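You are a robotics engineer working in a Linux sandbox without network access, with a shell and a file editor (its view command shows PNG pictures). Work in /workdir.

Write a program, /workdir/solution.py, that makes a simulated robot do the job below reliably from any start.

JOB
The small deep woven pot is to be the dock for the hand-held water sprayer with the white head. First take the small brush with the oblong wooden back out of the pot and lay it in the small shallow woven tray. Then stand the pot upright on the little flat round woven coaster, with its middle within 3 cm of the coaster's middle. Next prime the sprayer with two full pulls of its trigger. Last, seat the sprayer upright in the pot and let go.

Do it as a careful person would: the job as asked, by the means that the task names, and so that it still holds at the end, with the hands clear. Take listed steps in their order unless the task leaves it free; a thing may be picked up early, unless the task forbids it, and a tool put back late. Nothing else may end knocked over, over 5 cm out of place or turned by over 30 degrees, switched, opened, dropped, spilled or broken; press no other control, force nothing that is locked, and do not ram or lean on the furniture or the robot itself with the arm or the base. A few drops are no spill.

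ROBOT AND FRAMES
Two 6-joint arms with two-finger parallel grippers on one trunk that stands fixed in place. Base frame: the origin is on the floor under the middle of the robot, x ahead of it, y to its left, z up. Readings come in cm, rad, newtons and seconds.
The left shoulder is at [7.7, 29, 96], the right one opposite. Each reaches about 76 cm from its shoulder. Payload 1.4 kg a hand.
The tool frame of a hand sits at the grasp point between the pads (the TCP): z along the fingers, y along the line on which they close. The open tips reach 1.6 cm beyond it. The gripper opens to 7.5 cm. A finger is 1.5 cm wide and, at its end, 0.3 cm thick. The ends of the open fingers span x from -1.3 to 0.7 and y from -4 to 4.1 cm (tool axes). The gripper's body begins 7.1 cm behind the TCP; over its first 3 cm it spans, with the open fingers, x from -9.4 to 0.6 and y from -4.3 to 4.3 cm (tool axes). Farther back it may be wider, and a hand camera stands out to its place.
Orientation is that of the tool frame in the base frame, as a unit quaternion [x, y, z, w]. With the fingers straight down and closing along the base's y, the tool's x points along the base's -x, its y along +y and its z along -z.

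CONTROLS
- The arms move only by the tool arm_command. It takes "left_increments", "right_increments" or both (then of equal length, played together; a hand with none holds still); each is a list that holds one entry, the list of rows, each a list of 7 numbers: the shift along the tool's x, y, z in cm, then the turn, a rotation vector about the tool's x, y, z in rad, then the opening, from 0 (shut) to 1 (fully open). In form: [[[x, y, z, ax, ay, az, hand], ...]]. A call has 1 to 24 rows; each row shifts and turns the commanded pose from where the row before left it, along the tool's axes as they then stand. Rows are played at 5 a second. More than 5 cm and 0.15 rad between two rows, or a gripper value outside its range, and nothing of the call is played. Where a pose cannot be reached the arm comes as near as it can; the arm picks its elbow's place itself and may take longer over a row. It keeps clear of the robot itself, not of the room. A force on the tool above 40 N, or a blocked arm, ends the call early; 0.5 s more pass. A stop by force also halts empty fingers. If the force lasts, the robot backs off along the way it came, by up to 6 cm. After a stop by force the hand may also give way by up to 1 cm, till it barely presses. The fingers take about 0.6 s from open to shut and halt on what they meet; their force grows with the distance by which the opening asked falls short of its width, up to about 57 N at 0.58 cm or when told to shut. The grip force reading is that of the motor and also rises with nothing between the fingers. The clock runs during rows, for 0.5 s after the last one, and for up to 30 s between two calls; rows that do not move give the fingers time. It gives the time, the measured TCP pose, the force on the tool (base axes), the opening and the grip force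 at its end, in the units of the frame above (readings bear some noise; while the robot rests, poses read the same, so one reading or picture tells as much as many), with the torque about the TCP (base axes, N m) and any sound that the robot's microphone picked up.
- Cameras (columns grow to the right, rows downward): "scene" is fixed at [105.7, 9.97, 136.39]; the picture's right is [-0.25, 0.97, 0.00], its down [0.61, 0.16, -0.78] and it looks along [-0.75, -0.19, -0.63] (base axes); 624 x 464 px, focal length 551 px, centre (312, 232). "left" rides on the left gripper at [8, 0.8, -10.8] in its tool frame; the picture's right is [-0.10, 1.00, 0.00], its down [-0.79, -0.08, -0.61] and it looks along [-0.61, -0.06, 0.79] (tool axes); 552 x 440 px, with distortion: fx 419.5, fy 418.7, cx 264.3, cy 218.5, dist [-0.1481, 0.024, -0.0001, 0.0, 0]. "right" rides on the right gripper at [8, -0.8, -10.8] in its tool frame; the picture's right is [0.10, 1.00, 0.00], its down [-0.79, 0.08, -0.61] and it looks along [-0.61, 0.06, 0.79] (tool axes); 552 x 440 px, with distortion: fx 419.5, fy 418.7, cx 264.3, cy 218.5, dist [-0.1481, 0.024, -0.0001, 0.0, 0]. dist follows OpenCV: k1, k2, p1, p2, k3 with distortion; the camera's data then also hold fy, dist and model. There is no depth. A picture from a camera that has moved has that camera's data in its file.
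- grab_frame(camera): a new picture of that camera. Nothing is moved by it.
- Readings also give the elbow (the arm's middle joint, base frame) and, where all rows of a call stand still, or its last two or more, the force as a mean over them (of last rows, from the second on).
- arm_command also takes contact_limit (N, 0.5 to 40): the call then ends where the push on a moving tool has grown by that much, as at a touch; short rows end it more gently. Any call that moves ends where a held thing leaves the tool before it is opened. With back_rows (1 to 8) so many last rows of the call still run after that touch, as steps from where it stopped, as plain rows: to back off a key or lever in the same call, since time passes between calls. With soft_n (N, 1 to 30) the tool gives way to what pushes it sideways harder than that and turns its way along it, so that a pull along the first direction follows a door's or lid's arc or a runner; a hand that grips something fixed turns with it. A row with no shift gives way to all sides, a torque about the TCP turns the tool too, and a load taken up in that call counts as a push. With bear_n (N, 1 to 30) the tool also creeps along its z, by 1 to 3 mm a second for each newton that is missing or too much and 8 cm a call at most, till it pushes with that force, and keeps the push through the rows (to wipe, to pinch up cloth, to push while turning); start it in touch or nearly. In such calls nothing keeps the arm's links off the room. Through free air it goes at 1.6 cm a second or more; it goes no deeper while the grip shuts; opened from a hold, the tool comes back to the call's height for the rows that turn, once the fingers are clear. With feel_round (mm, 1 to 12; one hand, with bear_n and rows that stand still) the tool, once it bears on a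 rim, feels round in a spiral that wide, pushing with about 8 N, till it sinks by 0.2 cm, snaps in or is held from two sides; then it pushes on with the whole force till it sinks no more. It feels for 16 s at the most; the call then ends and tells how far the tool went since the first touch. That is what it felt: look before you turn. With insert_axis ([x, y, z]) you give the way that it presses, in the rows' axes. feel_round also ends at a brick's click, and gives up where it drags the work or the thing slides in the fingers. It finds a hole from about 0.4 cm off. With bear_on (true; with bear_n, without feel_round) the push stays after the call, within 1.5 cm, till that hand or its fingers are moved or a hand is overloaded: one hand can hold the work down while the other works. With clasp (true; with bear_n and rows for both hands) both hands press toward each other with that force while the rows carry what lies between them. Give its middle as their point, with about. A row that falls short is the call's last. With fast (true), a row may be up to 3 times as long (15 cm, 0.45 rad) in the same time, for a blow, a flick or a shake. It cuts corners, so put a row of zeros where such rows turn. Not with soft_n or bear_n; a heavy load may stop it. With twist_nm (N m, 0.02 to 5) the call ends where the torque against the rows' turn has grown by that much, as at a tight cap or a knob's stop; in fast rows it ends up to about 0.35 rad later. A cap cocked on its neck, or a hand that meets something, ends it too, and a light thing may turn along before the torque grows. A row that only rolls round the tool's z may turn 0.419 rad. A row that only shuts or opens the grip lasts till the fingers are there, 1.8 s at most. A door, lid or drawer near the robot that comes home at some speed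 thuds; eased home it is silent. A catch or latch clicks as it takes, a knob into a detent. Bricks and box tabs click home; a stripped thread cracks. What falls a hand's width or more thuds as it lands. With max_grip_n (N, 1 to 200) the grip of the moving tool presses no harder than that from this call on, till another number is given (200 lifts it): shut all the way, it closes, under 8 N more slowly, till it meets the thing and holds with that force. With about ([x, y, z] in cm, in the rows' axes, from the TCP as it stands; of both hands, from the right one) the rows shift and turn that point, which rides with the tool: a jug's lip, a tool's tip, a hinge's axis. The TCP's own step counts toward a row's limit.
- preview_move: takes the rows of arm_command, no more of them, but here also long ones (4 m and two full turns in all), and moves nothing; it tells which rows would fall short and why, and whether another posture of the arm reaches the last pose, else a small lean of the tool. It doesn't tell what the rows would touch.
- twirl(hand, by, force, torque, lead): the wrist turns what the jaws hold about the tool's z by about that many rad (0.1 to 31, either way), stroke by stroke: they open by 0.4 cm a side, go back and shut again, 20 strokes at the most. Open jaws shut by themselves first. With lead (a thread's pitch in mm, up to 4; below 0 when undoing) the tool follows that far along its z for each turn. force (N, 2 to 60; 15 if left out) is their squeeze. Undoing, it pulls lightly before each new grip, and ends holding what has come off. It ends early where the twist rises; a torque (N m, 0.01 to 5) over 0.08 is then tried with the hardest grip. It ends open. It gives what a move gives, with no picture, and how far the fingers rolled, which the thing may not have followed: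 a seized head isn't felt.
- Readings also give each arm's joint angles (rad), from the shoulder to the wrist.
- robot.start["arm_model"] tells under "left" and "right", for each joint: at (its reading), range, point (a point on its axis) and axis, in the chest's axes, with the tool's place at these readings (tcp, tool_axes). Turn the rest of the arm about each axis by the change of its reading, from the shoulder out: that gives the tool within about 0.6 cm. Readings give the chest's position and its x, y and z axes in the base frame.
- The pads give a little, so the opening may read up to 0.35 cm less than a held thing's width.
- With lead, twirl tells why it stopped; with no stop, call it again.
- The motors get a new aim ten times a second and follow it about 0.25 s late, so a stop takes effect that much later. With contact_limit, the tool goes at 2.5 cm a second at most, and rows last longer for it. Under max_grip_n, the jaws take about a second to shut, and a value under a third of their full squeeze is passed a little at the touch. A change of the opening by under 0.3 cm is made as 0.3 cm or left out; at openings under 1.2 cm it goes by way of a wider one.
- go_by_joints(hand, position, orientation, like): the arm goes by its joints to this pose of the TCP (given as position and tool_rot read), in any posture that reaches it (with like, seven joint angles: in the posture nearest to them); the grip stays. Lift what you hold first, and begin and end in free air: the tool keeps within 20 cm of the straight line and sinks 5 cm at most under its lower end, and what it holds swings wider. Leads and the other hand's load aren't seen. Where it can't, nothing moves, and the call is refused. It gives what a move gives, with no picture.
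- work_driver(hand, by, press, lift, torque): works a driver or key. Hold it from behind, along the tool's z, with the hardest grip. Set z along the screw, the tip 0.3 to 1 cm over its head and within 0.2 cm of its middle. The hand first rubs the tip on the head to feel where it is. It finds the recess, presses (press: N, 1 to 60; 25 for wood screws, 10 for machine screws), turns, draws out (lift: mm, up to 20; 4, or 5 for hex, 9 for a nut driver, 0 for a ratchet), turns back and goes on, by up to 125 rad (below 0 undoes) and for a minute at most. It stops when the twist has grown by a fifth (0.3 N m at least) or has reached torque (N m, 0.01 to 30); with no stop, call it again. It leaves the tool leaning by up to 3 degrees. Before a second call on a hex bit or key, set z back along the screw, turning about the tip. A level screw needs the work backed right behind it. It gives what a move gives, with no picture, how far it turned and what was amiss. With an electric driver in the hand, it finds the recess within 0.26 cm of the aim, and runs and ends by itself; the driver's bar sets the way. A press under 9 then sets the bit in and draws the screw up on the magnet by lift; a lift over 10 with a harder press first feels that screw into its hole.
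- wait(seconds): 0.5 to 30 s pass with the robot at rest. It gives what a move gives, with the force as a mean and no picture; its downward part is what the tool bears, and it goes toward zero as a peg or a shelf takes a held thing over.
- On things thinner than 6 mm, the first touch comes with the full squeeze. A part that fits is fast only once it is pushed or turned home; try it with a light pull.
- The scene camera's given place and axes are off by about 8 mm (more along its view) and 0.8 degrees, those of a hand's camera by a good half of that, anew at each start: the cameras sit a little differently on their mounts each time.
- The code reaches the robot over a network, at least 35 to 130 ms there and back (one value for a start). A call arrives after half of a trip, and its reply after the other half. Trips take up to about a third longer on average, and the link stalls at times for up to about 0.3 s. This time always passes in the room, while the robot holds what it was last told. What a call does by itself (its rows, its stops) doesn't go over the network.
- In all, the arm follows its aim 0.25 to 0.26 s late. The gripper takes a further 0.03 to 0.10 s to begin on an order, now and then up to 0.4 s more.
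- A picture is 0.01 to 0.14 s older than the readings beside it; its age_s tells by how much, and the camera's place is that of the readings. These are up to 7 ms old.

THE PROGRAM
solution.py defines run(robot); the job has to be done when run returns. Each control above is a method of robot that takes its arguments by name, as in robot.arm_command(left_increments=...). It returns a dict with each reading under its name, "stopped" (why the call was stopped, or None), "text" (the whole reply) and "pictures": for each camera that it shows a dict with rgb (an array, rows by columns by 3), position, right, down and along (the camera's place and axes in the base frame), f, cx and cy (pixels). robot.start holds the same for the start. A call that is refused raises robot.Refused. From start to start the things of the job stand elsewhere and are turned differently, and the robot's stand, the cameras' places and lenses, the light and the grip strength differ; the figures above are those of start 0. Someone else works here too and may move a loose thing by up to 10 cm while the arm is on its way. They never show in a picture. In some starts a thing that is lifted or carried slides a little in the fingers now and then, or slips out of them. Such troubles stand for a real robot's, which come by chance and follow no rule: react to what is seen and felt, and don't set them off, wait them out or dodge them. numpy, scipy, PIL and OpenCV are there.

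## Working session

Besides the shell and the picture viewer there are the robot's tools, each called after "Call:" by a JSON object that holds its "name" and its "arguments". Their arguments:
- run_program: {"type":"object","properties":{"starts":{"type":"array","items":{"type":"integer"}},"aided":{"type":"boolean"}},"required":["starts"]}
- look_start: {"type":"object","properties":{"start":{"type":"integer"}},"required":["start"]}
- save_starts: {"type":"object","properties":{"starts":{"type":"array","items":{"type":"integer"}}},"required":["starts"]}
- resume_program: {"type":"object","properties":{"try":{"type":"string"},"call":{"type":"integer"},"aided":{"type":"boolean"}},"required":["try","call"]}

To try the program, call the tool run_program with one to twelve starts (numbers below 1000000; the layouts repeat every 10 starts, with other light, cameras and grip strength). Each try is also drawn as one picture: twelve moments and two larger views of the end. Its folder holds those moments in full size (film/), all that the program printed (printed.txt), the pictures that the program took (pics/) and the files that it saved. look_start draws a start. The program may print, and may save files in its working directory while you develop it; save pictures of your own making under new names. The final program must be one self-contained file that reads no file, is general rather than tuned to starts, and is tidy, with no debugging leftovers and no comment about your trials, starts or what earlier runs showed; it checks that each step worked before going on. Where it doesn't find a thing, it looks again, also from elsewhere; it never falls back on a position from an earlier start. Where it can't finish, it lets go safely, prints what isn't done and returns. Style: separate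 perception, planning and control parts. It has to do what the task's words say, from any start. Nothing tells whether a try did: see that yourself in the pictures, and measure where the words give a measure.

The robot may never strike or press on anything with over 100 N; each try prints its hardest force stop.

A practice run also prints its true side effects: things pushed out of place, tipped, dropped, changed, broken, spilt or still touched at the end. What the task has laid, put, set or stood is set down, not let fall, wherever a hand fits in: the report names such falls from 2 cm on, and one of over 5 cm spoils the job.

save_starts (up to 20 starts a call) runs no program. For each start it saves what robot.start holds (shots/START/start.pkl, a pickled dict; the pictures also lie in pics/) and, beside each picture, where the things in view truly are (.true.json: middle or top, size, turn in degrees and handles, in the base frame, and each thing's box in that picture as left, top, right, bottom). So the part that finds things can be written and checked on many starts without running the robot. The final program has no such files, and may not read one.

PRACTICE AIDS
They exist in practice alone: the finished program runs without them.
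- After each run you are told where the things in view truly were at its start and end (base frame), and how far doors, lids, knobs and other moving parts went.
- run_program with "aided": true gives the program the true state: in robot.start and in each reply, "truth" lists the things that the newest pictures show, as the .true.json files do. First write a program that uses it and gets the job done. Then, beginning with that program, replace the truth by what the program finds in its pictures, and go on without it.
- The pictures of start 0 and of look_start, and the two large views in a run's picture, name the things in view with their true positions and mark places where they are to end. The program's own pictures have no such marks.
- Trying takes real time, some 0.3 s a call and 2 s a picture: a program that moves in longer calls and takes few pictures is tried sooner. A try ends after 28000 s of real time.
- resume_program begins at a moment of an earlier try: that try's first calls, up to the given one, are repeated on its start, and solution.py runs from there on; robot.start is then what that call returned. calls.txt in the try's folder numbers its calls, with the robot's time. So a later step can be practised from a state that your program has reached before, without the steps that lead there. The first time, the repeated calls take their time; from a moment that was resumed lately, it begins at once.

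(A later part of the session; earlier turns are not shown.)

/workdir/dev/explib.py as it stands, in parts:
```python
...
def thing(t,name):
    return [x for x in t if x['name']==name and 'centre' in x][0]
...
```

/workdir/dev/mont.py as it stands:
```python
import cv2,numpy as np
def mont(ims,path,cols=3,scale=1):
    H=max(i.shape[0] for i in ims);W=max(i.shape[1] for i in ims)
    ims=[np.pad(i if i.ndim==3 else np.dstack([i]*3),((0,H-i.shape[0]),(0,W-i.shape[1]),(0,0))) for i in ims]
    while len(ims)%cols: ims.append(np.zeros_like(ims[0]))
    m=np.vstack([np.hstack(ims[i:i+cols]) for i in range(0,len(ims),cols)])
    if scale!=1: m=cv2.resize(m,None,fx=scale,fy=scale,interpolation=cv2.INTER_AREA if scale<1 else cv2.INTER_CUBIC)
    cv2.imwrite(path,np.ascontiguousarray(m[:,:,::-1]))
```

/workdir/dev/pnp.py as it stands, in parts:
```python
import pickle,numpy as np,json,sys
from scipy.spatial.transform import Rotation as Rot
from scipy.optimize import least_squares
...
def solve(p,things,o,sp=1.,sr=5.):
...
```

Call:
{"name": "save_starts", "arguments": {"starts": [20,21,22,23,24,25,26,27,28,29,30,31,32,33,34,35,36,37,38,39]}}

```text
shots/20: start.pkl, pics/000_scene.true.json, pics/000_right.true.json, pics/000_left.true.json
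shots/21: start.pkl, pics/000_scene.true.json, pics/000_right.true.json, pics/000_left.true.json
shots/22: start.pkl, pics/000_scene.true.json, pics/000_right.true.json, pics/000_left.true.json
shots/23: start.pkl, pics/000_scene.true.json, pics/000_right.true.json, pics/000_left.true.json
shots/24: start.pkl, pics/000_scene.true.json, pics/000_right.true.json, pics/000_left.true.json
shots/25: start.pkl, pics/000_scene.true.json, pics/000_right.true.json, pics/000_left.true.json
shots/26: start.pkl, pics/000_scene.true.json, pics/000_right.true.json, pics/000_left.true.json
shots/27: start.pkl, pics/000_scene.true.json, pics/000_right.true.json, pics/000_left.true.json
shots/28: start.pkl, pics/000_scene.true.json, pics/000_right.true.json, pics/000_left.true.json
shots/29: start.pkl, pics/000_scene.true.json, pics/000_right.true.json, pics/000_left.true.json
shots/30: start.pkl, pics/000_scene.true.json, pics/000_right.true.json, pics/000_left.true.json
shots/31: start.pkl, pics/000_scene.true.json, pics/000_right.true.json, pics/000_left.true.json
shots/32: start.pkl, pics/000_scene.true.json, pics/000_right.true.json, pics/000_left.true.json
shots/33: start.pkl, pics/000_scene.true.json, pics/000_right.true.json, pics/000_left.true.json
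shots/34: start.pkl, pics/000_scene.true.json, pics/000_right.true.json, pics/000_left.true.json
shots/35: start.pkl, pics/000_scene.true.json, pics/000_right.true.json, pics/000_left.true.json
shots/36: start.pkl, pics/000_scene.true.json, pics/000_right.true.json, pics/000_left.true.json
shots/37: start.pkl, pics/000_scene.true.json, pics/000_right.true.json, pics/000_left.true.json
shots/38: start.pkl, pics/000_scene.true.json, pics/000_right.true.json, pics/000_left.true.json
shots/39: start.pkl, pics/000_scene.true.json, pics/000_right.true.json, pics/000_left.true.json
```

Call:
{"name": "save_starts", "arguments": {"starts": [40,41,42,43,44,45,46,47,48,49,50,51,52,53,54,55,56,57,58,59]}}

```text
shots/40: start.pkl, pics/000_scene.true.json, pics/000_right.true.json, pics/000_left.true.json
shots/41: start.pkl, pics/000_scene.true.json, pics/000_right.true.json, pics/000_left.true.json
shots/42: start.pkl, pics/000_scene.true.json, pics/000_right.true.json, pics/000_left.true.json
shots/43: start.pkl, pics/000_scene.true.json, pics/000_right.true.json, pics/000_left.true.json
shots/44: start.pkl, pics/000_scene.true.json, pics/000_right.true.json, pics/000_left.true.json
shots/45: start.pkl, pics/000_scene.true.json, pics/000_right.true.json, pics/000_left.true.json
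shots/46: start.pkl, pics/000_scene.true.json, pics/000_right.true.json, pics/000_left.true.json
shots/47: start.pkl, pics/000_scene.true.json, pics/000_right.true.json, pics/000_left.true.json
shots/48: start.pkl, pics/000_scene.true.json, pics/000_right.true.json, pics/000_left.true.json
shots/49: start.pkl, pics/000_scene.true.json, pics/000_right.true.json, pics/000_left.true.json
shots/50: start.pkl, pics/000_scene.true.json, pics/000_right.true.json, pics/000_left.true.json
shots/51: start.pkl, pics/000_scene.true.json, pics/000_right.true.json, pics/000_left.true.json
shots/52: start.pkl, pics/000_scene.true.json, pics/000_right.true.json, pics/000_left.true.json
shots/53: start.pkl, pics/000_scene.true.json, pics/000_right.true.json, pics/000_left.true.json
shots/54: start.pkl, pics/000_scene.true.json, pics/000_right.true.json, pics/000_left.true.json
shots/55: start.pkl, pics/000_scene.true.json, pics/000_right.true.json, pics/000_left.true.json
shots/56: start.pkl, pics/000_scene.true.json, pics/000_right.true.json, pics/000_left.true.json
shots/57: start.pkl, pics/000_scene.true.json, pics/000_right.true.json, pics/000_left.true.json
shots/58: start.pkl, pics/000_scene.true.json, pics/000_right.true.json, pics/000_left.true.json
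shots/59: start.pkl, pics/000_scene.true.json, pics/000_right.true.json, pics/000_left.true.json
```

```bash
cd /workdir/dev; python3 -c "
import pickle;from mont import *
ims=[]
for s in range(20,60):
    d=pickle.load(open(f'../shots/{s}/start.pkl','rb'))
    im=d['pictures']['scene']['rgb'].copy()
    cv2.putText(im,str(s),(5,45),0,1.6,(255,0,0),3)
    ims.append(im)
mont(ims,'../view/a.png',7,.45)
"
```

```text
(no output)
```

View /workdir/view/a.png

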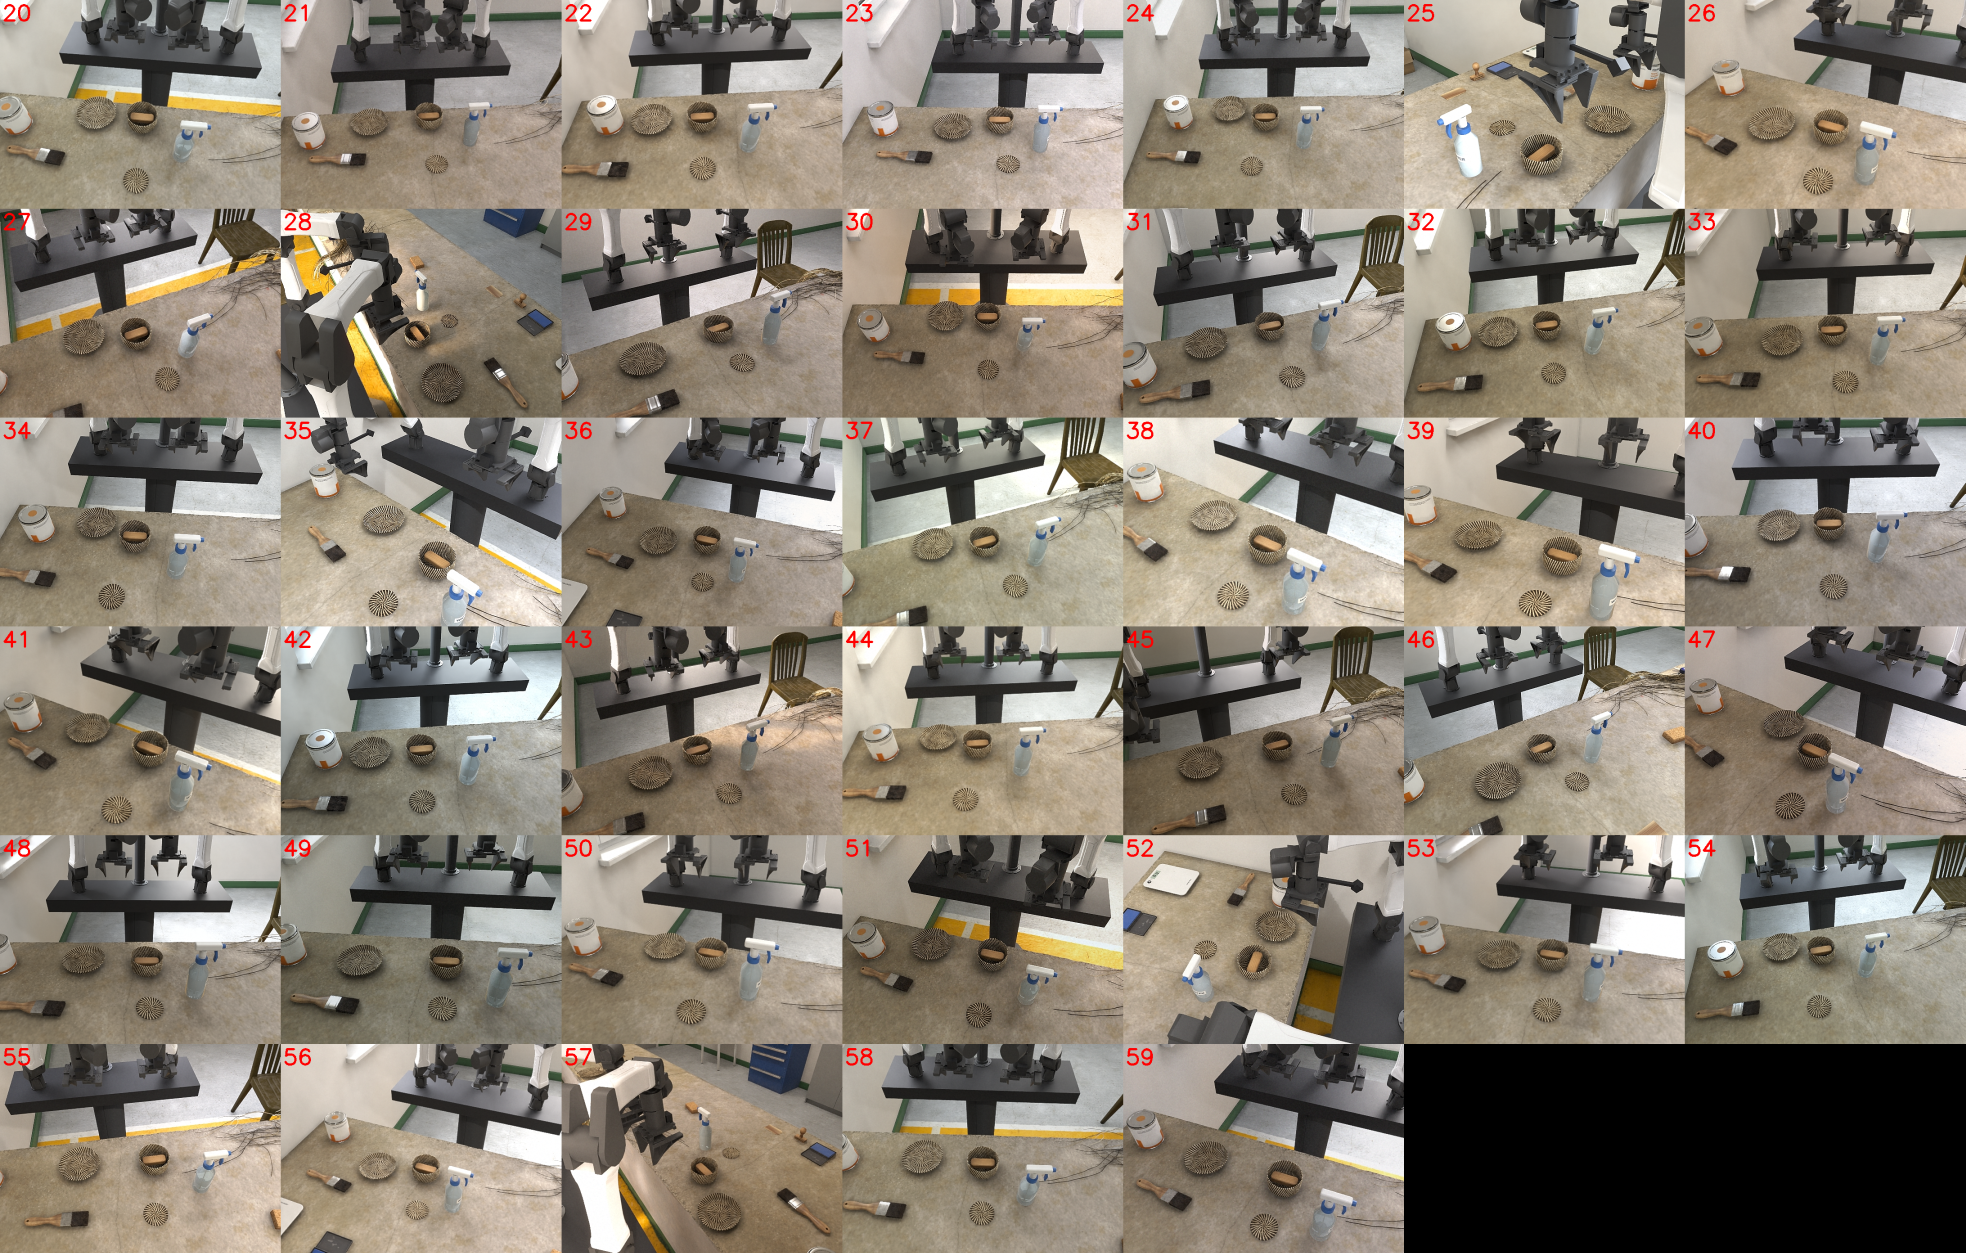

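```bash
cd /workdir/dev; cat > ev.py <<'E'
import pickle,numpy as np,cv2
from mont import *
def weave(rgb,ppc):
    g=np.log(cv2.GaussianBlur(rgb.astype(np.float32).mean(2),(0,0),max(.5,.04*ppc))+8)
    k=max(5,int(.8*ppc)|1); K=cv2.getStructuringElement(cv2.MORPH_ELLIPSE,(k,k))
    return cv2.morphologyEx(g,cv2.MORPH_CLOSE,K)-cv2.morphologyEx(g,cv2.MORPH_OPEN,K)
if __name__=='__main__':
    ims=[]
    for s,c,ppc in [(21,'scene',5),(44,'scene',5),(57,'scene',5),(11,'scene',5),(1,'left',12),(44,'right',12)]:
        d=pickle.load(open(f'../shots/{s}/start.pkl','rb')); rgb=d['pictures'][c]['rgb']
        e=weave(rgb,ppc); f=np.log(cv2.GaussianBlur(rgb.astype(np.float32),(0,0),.8)+8)
        rb=f[...,0]-f[...,2]
        o=[rgb,np.clip(e*255,0,255).astype(np.uint8),cv2.applyColorMap(np.clip(rb*110+128,0,255).astype(np.uint8),cv2.COLORMAP_TURBO)[:,:,::-1]]
        y0=170 if c=='scene' else 0
        ims+=[x[y0:y0+290] for x in o]
    mont(ims,'../view/a.png',3)
E
python3 ev.py
```

```text
(no output)
```

View /workdir/view/a.png

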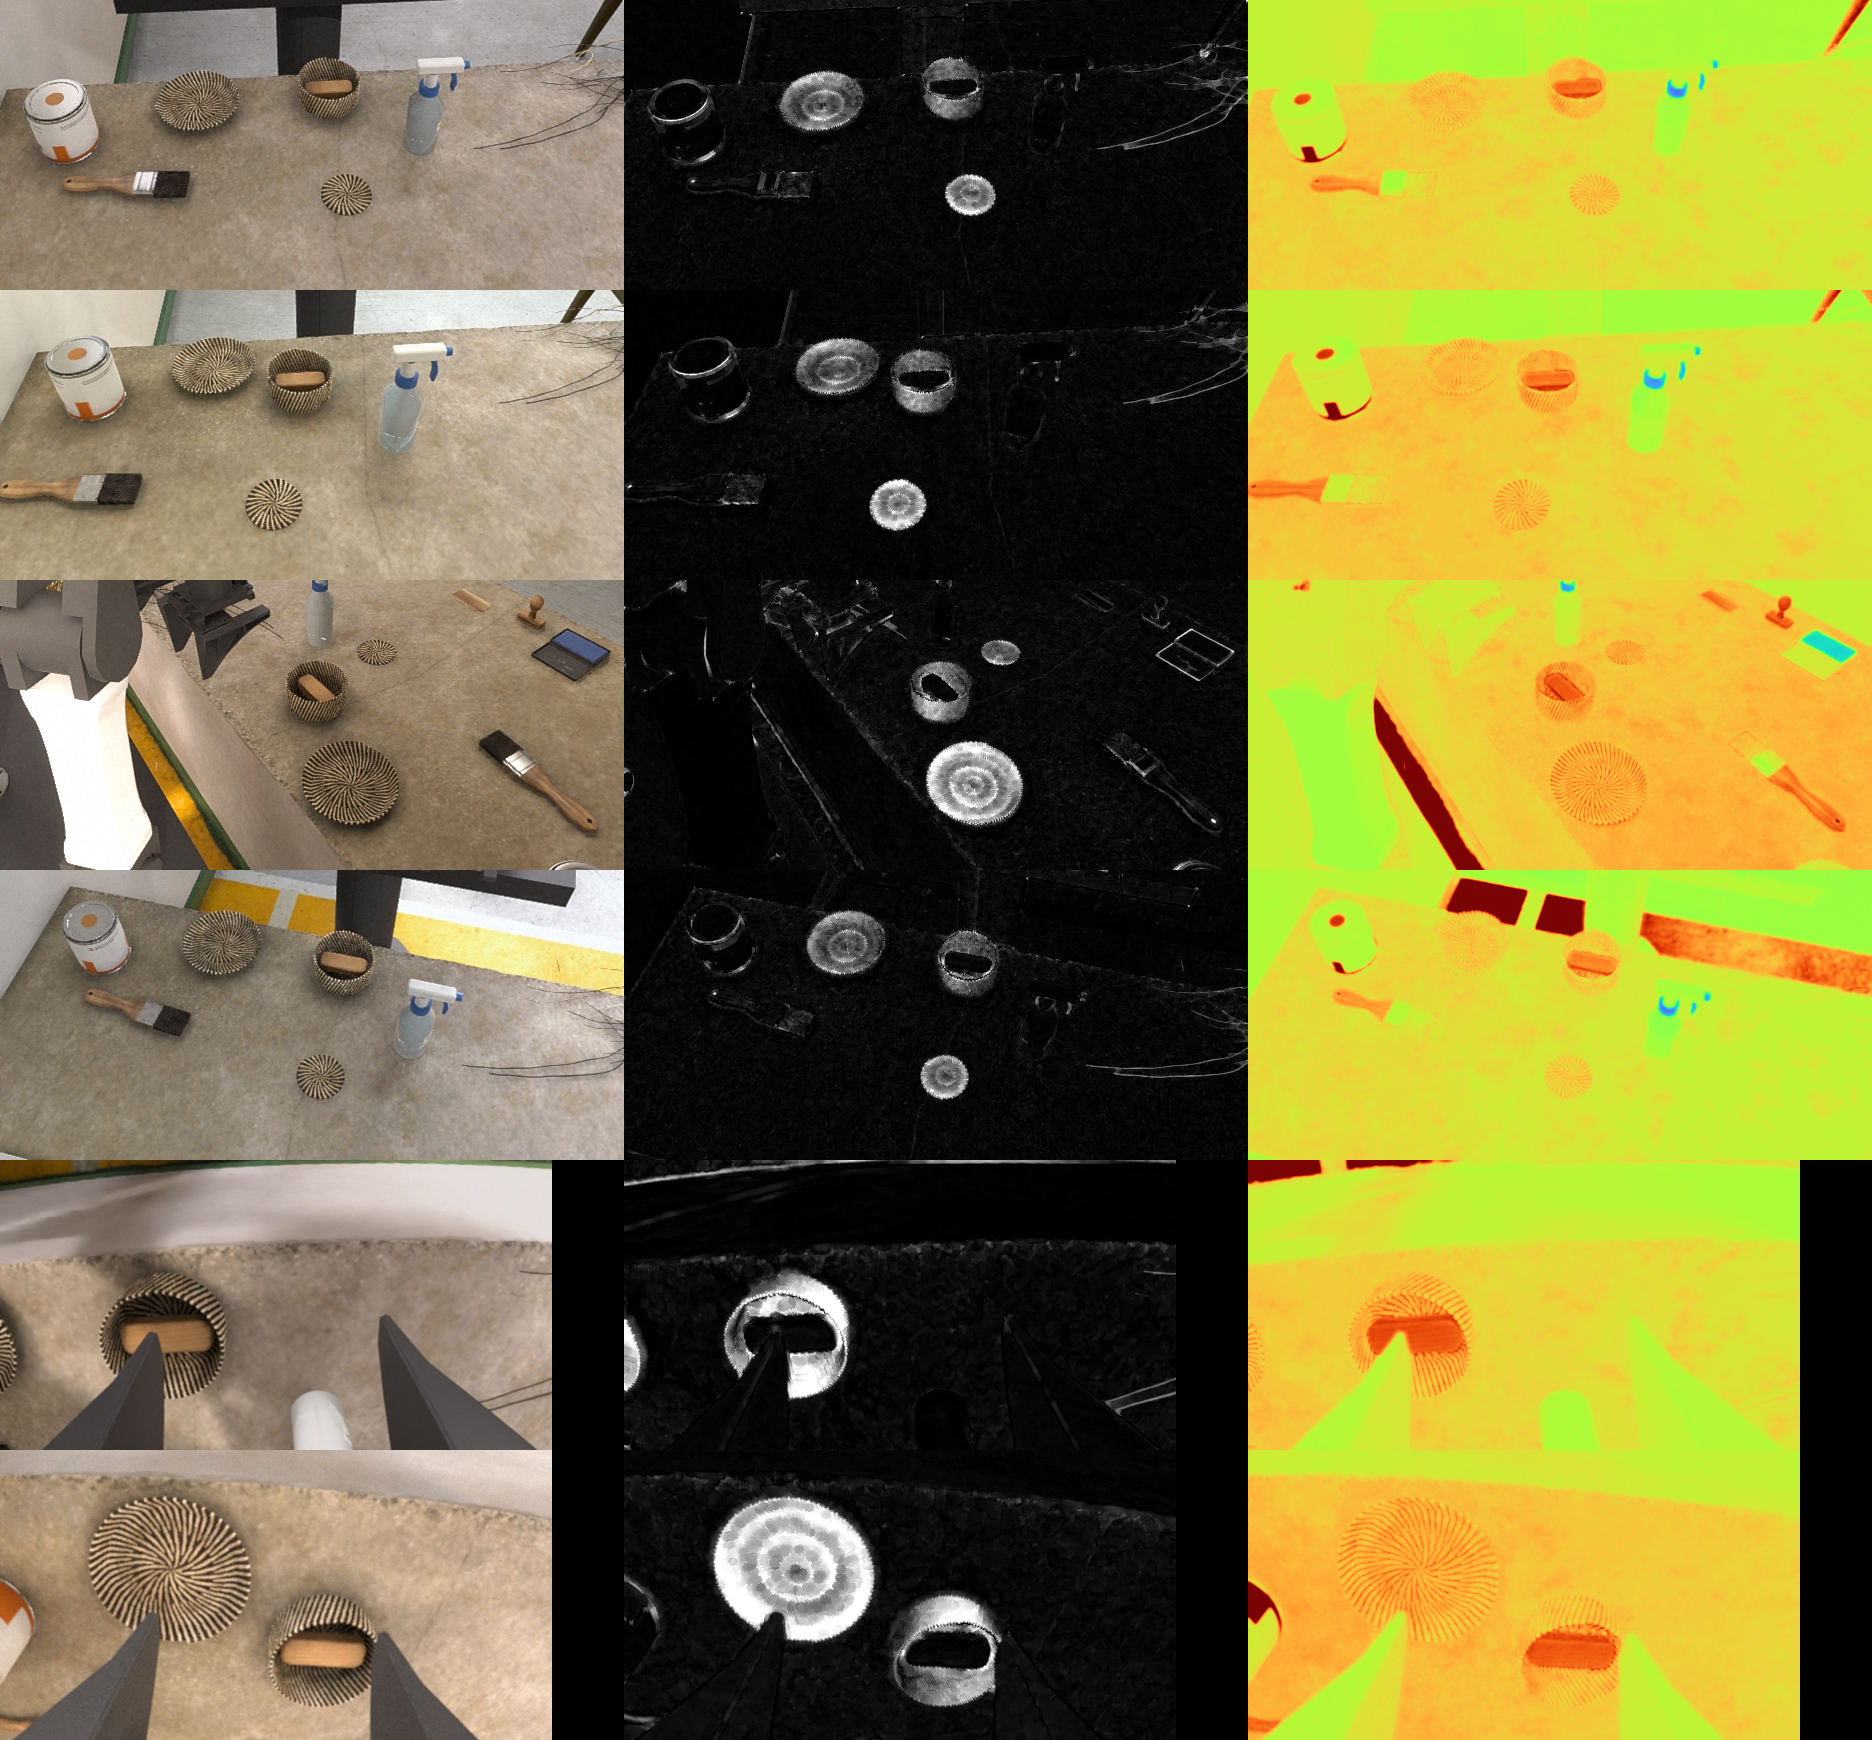

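```bash
mkdir -p /workdir/dev/src; cd /workdir/dev/src; cat > a_base.py <<'E'
"""Dock a water sprayer in a woven pot.

The brush goes from the pot into the tray, the pot onto the coaster; the sprayer is primed
with two pulls of its trigger and then seated in the pot.

Parts: geometry and shapes, perception (Picture, World), planning (Kinematics, Planner),
control (Hands) and the job itself (Job). Lengths are in cm, angles in rad.
"""
import itertools
from collections import namedtuple

import cv2
import numpy as np
from scipy.spatial.transform import Rotation

HANDS = ("left", "right")
UP = np.array([0.0, 0.0, 1.0])
TABLE_Z = 72.0
DEG = np.pi / 180


class Setback(Exception):
    """A step did not work out as planned."""


# ======================================================================================
# Geometry and shapes
# ======================================================================================

def pose(position=(0, 0, 0), rotation=np.eye(3)):
    """4 x 4 transforms; the arguments may hold many."""
    position, rotation = np.asarray(position, float), np.asarray(rotation, float)
    result = np.zeros(np.broadcast_shapes(position.shape[:-1], rotation.shape[:-2]) + (4, 4))
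    result[..., :3, :3], result[..., :3, 3], result[..., 3, 3] = rotation, position, 1
    return result


def turn(axis, angle):
    """Rotation matrices about the axis "x", "y" or "z"."""
    i, j = {"x": (1, 2), "y": (2, 0), "z": (0, 1)}[axis]
    result = np.broadcast_to(np.eye(3), np.shape(angle) + (3, 3)).copy()
    result[..., i, i] = result[..., j, j] = np.cos(angle)
    result[..., j, i], result[..., i, j] = np.sin(angle), -np.sin(angle)
    return result


def rotation_of(vector):
    return cv2.Rodrigues(np.array(vector, float))[0]


def vector_of(rotation):
    return Rotation.from_matrix(rotation).as_rotvec()


def nudge(six):
    """The transform of a shift (first three) and a rotation vector (last three)."""
    return pose(six[:3], rotation_of(six[3:]))


def apply(transform, points):
    return points @ np.swapaxes(transform[..., :3, :3], -1, -2) + transform[..., None, :3, 3]


def shifted(transform, shift):
    return pose(shift) @ transform


def yaw_of(transform):
    return np.arctan2(transform[1, 0], transform[0, 0])


def wrapped(angle, period=2 * np.pi):
    return (angle + period / 2) % period - period / 2


def gap(a, b):
    """Level distance between the origins of two transforms."""
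    return np.linalg.norm((a - b)[..., :2, 3], axis=-1)


def lathe(*profile, sides=32):
    """Points of a round solid, from (radius, height) pairs."""
    a = np.linspace(0, 2 * np.pi, sides, endpoint=False)
    return np.array([(r * c, r * s, z) for r, z in profile for c, s in zip(np.cos(a), np.sin(a))])


def box(xs, ys, zs):
    return np.array(list(itertools.product(xs, ys, zs)), float)


def slab(profile, half_width):
    """Points of a flat solid, from its outline in x and z."""
    return np.array([(x, y, z) for x, z in profile for y in (-half_width, half_width)])


# A thing is a list of convex parts; its origin lies in the middle of its foot, and its x runs
# along the brush's back or the sprayer's nozzle. The cue tells how a part shows in a picture.
Part = namedtuple("Part", "cue points")
POT_RADIUS, POT_HEIGHT = 6.1, 5.9
SHAPES = {
    "tray": [Part("weave", lathe((5.0, 0.0), (8.2, 2.05)))],
    "pot": [Part("weave", lathe((4.9, 0.0), (5.7, 1.0), (6.05, 2.6), (POT_RADIUS, 5.8)))],
    "coaster": [Part("weave", lathe((4.6, 0.2)))],
    "brush": [Part("wood", np.vstack([box((-4.1, 4.1), (-1.8, 1.8), (2.1, 3.1)),
                                      box((-4.75, 4.75), (-1.1, 1.1), (2.1, 3.1)),
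                                      box((-4.3, 4.3), (-1.35, 1.35), (3.4,))]))],
    "sprayer": [Part("blue", lathe((1.8, 14.3), (1.8, 16.0), sides=20)),
                Part("blue", slab([(3.15, 19.3), (3.95, 19.3), (4.65, 16.6), (3.87, 16.6)], 0.65)),
                Part("blue", slab([(3.87, 16.6), (4.65, 16.6), (4.45, 14.55), (3.85, 14.55)], 0.65)),
                Part("blue", lathe((0.75, 5.1), (0.65, 6.2), sides=12)[:, [2, 1, 0]] + 20.3 * UP),
                Part(None, box((-2.8, 5.1), (-1.1, 1.1), (19.25, 21.4))),
                Part(None, lathe((1.1, 16.0), (1.1, 19.3), sides=12)),
                Part(None, lathe((3.2, 0.0), (3.2, 11.2), (1.55, 14.3), sides=16))],
}
YAW_PERIOD = {"brush": np.pi, "sprayer": 2 * np.pi}
FULL_OPENING = 7.5


def finger(side, opening, length=7.0):
    """The wedge of one finger in the tool frame, from its tip back to this length."""
    return np.vstack([box((-0.7 - 0.72 * s, 0.6 + 0.02 * s),
                          (side * opening / 2, side * (opening / 2 + 0.3 + 0.28 * s)), (1.6 - s,))
                      for s in (0, length)])
E
cat > b_picture.py <<'E'


# ======================================================================================
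# Perception
# ======================================================================================

def disc(size):
    size = max(3, int(size) | 1)
    return cv2.getStructuringElement(cv2.MORPH_ELLIPSE, (size, size))


def blurred(image, sigma):
    return cv2.GaussianBlur(image, (0, 0), sigma)


def lookup(image, pixels):
    """Interpolated values of an image at these pixels; zero outside of it."""
    flat = np.clip(pixels, -9, 9999).reshape(-1, pixels.shape[-2], 2).astype(np.float32)
    rows = [cv2.remap(image, flat[i:i + 30000], None, cv2.INTER_LINEAR)
            for i in range(0, len(flat), 30000)]
    return np.vstack(rows).reshape(pixels.shape[:-1])


class Picture:
    """One picture with its lens, and the cues by which the things show in it."""

    def __init__(self, data):
        self.rgb = data["rgb"].astype(np.float32)
        self.focal = np.array([data["f"], data.get("fy", data["f"])])
        self.centre = np.array([data["cx"], data["cy"]]) - 0.5
        self.radial = data.get("dist", (0, 0))[:2]
        axes = np.array([data["right"], data["down"], data["along"]]).T
        self.given_pose = pose(data["position"], Rotation.from_matrix(axes).as_matrix())
        self.cues = {}

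    def project(self, points):
        """Pixels of points in the camera's frame."""
        flat = points[..., :2] / np.maximum(points[..., 2:], 0.5)
        r2 = np.minimum((flat ** 2).sum(-1, keepdims=True), 1.2)
        return flat * (1 + self.radial[0] * r2 + self.radial[1] * r2 ** 2) * self.focal + self.centre

    def scale(self, points):
        """Pixels per cm at points in the camera's frame."""
        return self.focal[0] / np.maximum(points[..., 2], 4.0)

    def cover(self, solids):
        """Mask of the pixels that these convex solids cover (points in the camera's frame)."""
        mask = np.zeros(self.rgb.shape[:2], np.uint8)
        for points in solids:
            if points[:, 2].max() > 1:
                hull = cv2.convexHull(np.round(self.project(points)).astype(np.int32))
                cv2.fillConvexPoly(mask, hull, 1)
        return mask

    def cue(self, kind, scale):
        """Map from 0 to 1 of how much each pixel looks like this kind, at about this scale."""
        scale = 1.3 ** round(np.log(scale) / np.log(1.3)) if kind in ("weave", "wood") else 0
        if (kind, scale) not in self.cues:
            self.cues[kind, scale] = np.clip(getattr(self, "_" + kind)(scale), 0, 1).astype(np.float32)
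        return self.cues[kind, scale]

    def _weave(self, scale):
        grey = np.log(blurred(self.rgb.mean(2), max(0.5, 0.04 * scale)) + 8)
        kernel = disc(max(5, 0.8 * scale))
        ripple = (cv2.morphologyEx(grey, cv2.MORPH_CLOSE, kernel)
                  - cv2.morphologyEx(grey, cv2.MORPH_OPEN, kernel))
        return (ripple - 0.12) / 0.35

    def _wood(self, scale):
        colour = np.log(blurred(self.rgb, max(0.7, 0.04 * scale)) + 15)
        red = colour[..., 0] - colour[..., 1]
        warm = np.clip((red - np.median(red) - 0.06) / 0.12, 0, 1) * (1 - self.cue("weave", scale))
        return cv2.morphologyEx(warm, cv2.MORPH_OPEN, disc(0.7 * scale))

    def _blue(self, _):
        colour = blurred(self.rgb, 0.6)
        colour = colour / np.median(colour.reshape(-1, 3) / (colour.mean(2).reshape(-1, 1) + 1), axis=0)
        return ((colour[..., 2] - colour[..., 0]) / (colour[..., 2] + 15) - 0.15) / 0.3

    def _dark(self, _):
        return (5.5 - np.log(blurred(self.rgb[..., 0], 0.6) + 8)) / 3


def outline(pixels, count):
    """Evenly spaced samples on the convex outline of projected points (many sets at once).

    Gives the two point indices between which each sample lies, its share of the way from the
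    first to the second, its pixel and the outward normal.
    """
    angles = np.linspace(0, 2 * np.pi, count, endpoint=False) + 0.01
    corners = np.argmax(pixels @ np.array([np.cos(angles), np.sin(angles)]), axis=-2)
    starts = np.take_along_axis(pixels, corners[..., None], -2)
    steps = np.roll(starts, -1, -2) - starts
    lengths = np.linalg.norm(steps, axis=-1) + 1e-9
    ends = np.cumsum(lengths, -1)
    way = (np.arange(count) + 0.5) / count * ends[..., -1:]
    side = (way[..., None] > ends[..., None, :]).sum(-1)
    first, second, length, end = (np.take_along_axis(a, side, -1)
                                  for a in (corners, np.roll(corners, -1, -1), lengths, ends))
    start, step = (np.take_along_axis(a, side[..., None], -2) for a in (starts, steps))
    share = 1 - (end - way) / length
    normal = step[..., ::-1] * (1, -1) / length[..., None]
    return first, second, share, start + share[..., None] * step, normal


class Sighting:
    """Matches the parts of one thing against one picture; poses are in the camera's frame."""

    PROBE = {"weave": 0.7, "wood": 0.6, "blue": 0.3, "dark": 0.15}   # cm either side of an outline
    CONTRAST = {"weave": 0.35, "wood": 0.3, "blue": 0.35, "dark": 0.06}

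    def __init__(self, picture, parts, hidden, near):
        self.picture, self.all_parts = picture, parts
        self.parts = [p for p in parts if p.cue]
        self.kind = self.parts[0].cue
        self.middle = self.parts[0].points.mean(0)[None]
        self.seen = (1 - hidden).astype(np.float32)
        self.cue = picture.cue(self.kind, float(picture.scale(apply(near, self.middle))[0]))

    def scale(self, place):
        return self.picture.scale(apply(place, self.middle))[..., 0]

    def fill(self, places):
        """How much the middle of the first part looks like the thing at each pose; a cheap test."""
        points = self.parts[0].points
        core = self.middle + np.abs(points - self.middle).max(0)[[1, 1, 2]] * lathe((0.7, 0.3), sides=6)
        return lookup(self.cue * self.seen, self.picture.project(apply(places, core))).mean(-1)

    def score(self, places, parts=None):
        """Contrast across the outline at each pose (to 1), and the share of the outline in view."""
        reach = np.maximum(self.PROBE[self.kind] * self.scale(places), 1.5)[..., None, None]
        contrast, shown = [], []
        for part in self.parts[:parts]:
            *_, pixel, normal = outline(self.picture.project(apply(places, part.points)), 24)
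            inner, outer = pixel - reach * normal, pixel + reach * normal
            seen = lookup(self.seen, inner) * lookup(self.seen, outer)
            contrast.append(seen * (lookup(self.cue, inner) - lookup(self.cue, outer)))
            shown.append(seen)
        return np.mean(contrast, axis=(0, -1)), np.mean(shown, axis=(0, -1))

    def edges(self, place, search):
        """Outline points of the thing, their normals and where the picture has their edges."""
        scale = float(self.scale(place))
        width = int(max(3, self.PROBE[self.kind] * scale))
        reach = int(max(5, 2 * search * scale))
        offsets = 0.5 * (np.arange(-reach - width, reach + width) + 0.5)
        found = []
        for part in self.parts:
            first, second, share, _, normal = outline(self.picture.project(apply(place, part.points)), 60)
            points = part.points[first] + share[:, None] * (part.points[second] - part.points[first])
            pixel = self.picture.project(apply(place, points))
            probes = pixel[:, None] + offsets[:, None] * normal[:, None]
            sums = np.pad(np.cumsum(lookup(self.cue, probes), 1), ((0, 0), (1, 0)))
            step = (2 * sums[:, width:-width] - sums[:, :-2 * width] - sums[:, 2 * width:]) / width
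            best = np.argmax(step - 0.05 * np.linspace(-1, 1, 2 * reach + 1) ** 2, axis=1)
            edge = pixel + 0.5 * (best - reach)[:, None] * normal
            across = edge[:, None] + np.array([-0.5, 0, 0.5])[:, None] * width * normal[:, None]
            good = ((step.max(1) > self.CONTRAST[self.kind]) & (best > 0) & (best < 2 * reach)
                    & (lookup(self.seen, across).min(1) > 0.9) & ~self.screened(part, place, points))
            found.append((points[good], normal[good], edge[good]))
        return [np.vstack(column) for column in zip(*found)]

    def screened(self, part, place, points):
        """Which points of a part lie behind, or at the joint with, another part of the thing."""
        eye = np.linalg.inv(place)[:3, 3]
        rays = (eye - points) / np.linalg.norm(eye - points, axis=1, keepdims=True)
        way = points[:, None] + np.arange(0, 8, 0.5)[:, None] * rays[:, None]
        result = np.zeros(len(points), bool)
        for other in self.all_parts:
            if other is not part:
                faces = ConvexHull(other.points).equations
                result |= ((way @ faces[:, :3].T + faces[:, 3]).max(-1) < 0.08).any(1)
        return result

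    def fit(self, place_of, mean, covariance, start, free, searches=(1.2, 0.8, 0.5, 0.35, 0.35)):
        """Refines the numbers from which place_of gives the pose, under a Gaussian prior.

        Only the numbers listed in free bear on the pose. Gives the numbers, the measurement as
        (information matrix, information vector), and the share of the outline that matched.
        """
        numbers, prior = start.copy(), np.linalg.inv(covariance)
        for search in searches:
            place = place_of(numbers)
            points, normal, edge = self.edges(place, search)
            if len(points) < 8:
                return numbers, None, 0.0
            noise = 0.7 + {"weave": 0.07, "wood": 0.06}.get(self.kind, 0.01) * float(self.scale(place))

            def misses(at):
                return ((edge - self.picture.project(apply(place_of(at), points))) * normal).sum(1)

            for _ in range(2):
                miss = misses(numbers)
                slope = np.zeros((len(miss), len(numbers)))
                for i in free:
                    slope[:, i] = (miss - misses(numbers + 1e-4 * (np.arange(len(numbers)) == i))) / 1e-4
                spread = max(noise, 1.5 * np.median(np.abs(miss)))
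                weight = 0.2 / noise ** 2 / (1 + (miss / spread) ** 2) ** 2
                matrix = slope.T @ (weight[:, None] * slope)
                vector = slope.T @ (weight * (miss + slope @ numbers))
                numbers = np.linalg.solve(prior + matrix, prior @ mean + vector)
        return numbers, (matrix, vector), (np.abs(misses(numbers)) < 2 * noise).sum() / (60 * len(self.parts))
E
sed -i 's/^from scipy.spatial.transform import Rotation/from scipy.spatial import ConvexHull\nfrom scipy.spatial.transform import Rotation/' a_base.py
cd ..; cat > lib.py <<'E'
import glob,pickle,json,sys,os,time
for _f in sorted(glob.glob('/workdir/dev/src/*.py')): exec(compile(open(_f).read(),_f,'exec'))
from mont import mont
np.set_printoptions(precision=2,suppress=True,linewidth=200)
NAMES={'small bristle brush':'brush','small woven tray':'tray','woven pot':'pot','woven coaster':'coaster','water sprayer':'sprayer'}
def truth_poses(T):
    o={}
    for t in T:
        if t['name'] in NAMES and 'centre' in t:
            n=NAMES[t['name']]; y=t['yaw']*DEG+(np.pi if n=='sprayer' else 0)
            o[n]=pose([*t['centre'][:2],t['foot_top_z'][0]],turn('z',y))
    return o
def draw(im,pic,parts,place,col=(0,255,0),k=2):
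    for p in parts:
        if p.cue:
            h=cv2.convexHull(np.round(((pic.project(apply(place,p.points))+.5)*k-.5)*16).astype(np.int32))
            cv2.polylines(im,[h],True,col,1,cv2.LINE_AA,4)
def big(pic,k=2): return cv2.resize(pic.rgb.astype(np.uint8),None,fx=k,fy=k,interpolation=cv2.INTER_CUBIC)
def tcp(r,h): return pose(r[h+'_position'],Rotation.from_quat(r[h+'_tool_rot']).as_matrix())
def shot(s): return pickle.load(open(f'/workdir/shots/{s}/start.pkl','rb'))
def shot_truth(s): return truth_poses(json.load(open(f'/workdir/shots/{s}/pics/000_scene.true.json'))['things'])
E
cat > t1.py <<'E'
from lib import *
L=pickle.load(open('../runs/002_start0/log.pkl','rb'))
ims=[];last=None
for t,r in L:
    if 'clock' in r: last=r
    p=r.get('pictures',{}).get('left')
    if p is None or t=='start': continue
    pic=Picture(p); M=np.linalg.inv(tcp(last,'left'))@pic.given_pose
    print(M[:3,3],vector_of(M[:3,:3]))
    im=big(pic); draw(im,pic,[Part('dark',finger(s,last['left_opening'],4)) for s in(-1,1)],np.linalg.inv(M))
    ims.append(im[200:700,200:900])
mont([ims[2],ims[6]],'../view/a.png',2,1.3)
for s in (0,1,2,3):
  d=shot(s)
  for h in HANDS:
    p=d['pictures'][h];M=np.linalg.inv(tcp(d,h))@Picture(p).given_pose; print(s,h,M[:3,3],vector_of(M[:3,:3]),p['f'],p['cx'],p['cy'],p['dist'])
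E
python3 t1.py | tail -10
```

```text
[  7.92   0.74 -10.73] [-0.5  -0.55  1.6 ]
[  7.9    0.87 -10.74] [-0.5  -0.55  1.6 ]
0 left [  8.01   0.74 -10.84] [-0.5  -0.55  1.6 ] 419.5 264.3 218.5 [-0.15  0.02 -0.    0.    0.  ]
0 right [  7.93  -0.73 -10.76] [-0.53 -0.48  1.42] 419.5 264.3 218.5 [-0.15  0.02 -0.    0.    0.  ]
1 left [  8.     0.83 -10.85] [-0.5  -0.55  1.6 ] 419.5 264.3 218.5 [-0.15  0.02 -0.    0.    0.  ]
1 right [  8.06  -0.83 -10.78] [-0.53 -0.48  1.42] 419.5 264.3 218.5 [-0.15  0.02 -0.    0.    0.  ]
2 left [  7.97   0.84 -10.87] [-0.49 -0.55  1.6 ] 419.5 264.3 218.5 [-0.15  0.02 -0.    0.    0.  ]
2 right [  8.08  -0.84 -10.76] [-0.53 -0.49  1.42] 419.5 264.3 218.5 [-0.15  0.02 -0.    0.    0.  ]
3 left [  8.08   0.85 -10.77] [-0.5  -0.55  1.6 ] 419.5 264.3 218.5 [-0.15  0.02 -0.    0.    0.  ]
3 right [  8.    -0.86 -10.77] [-0.53 -0.48  1.42] 419.5 264.3 218.5 [-0.15  0.02 -0.    0.    0.  ]
```

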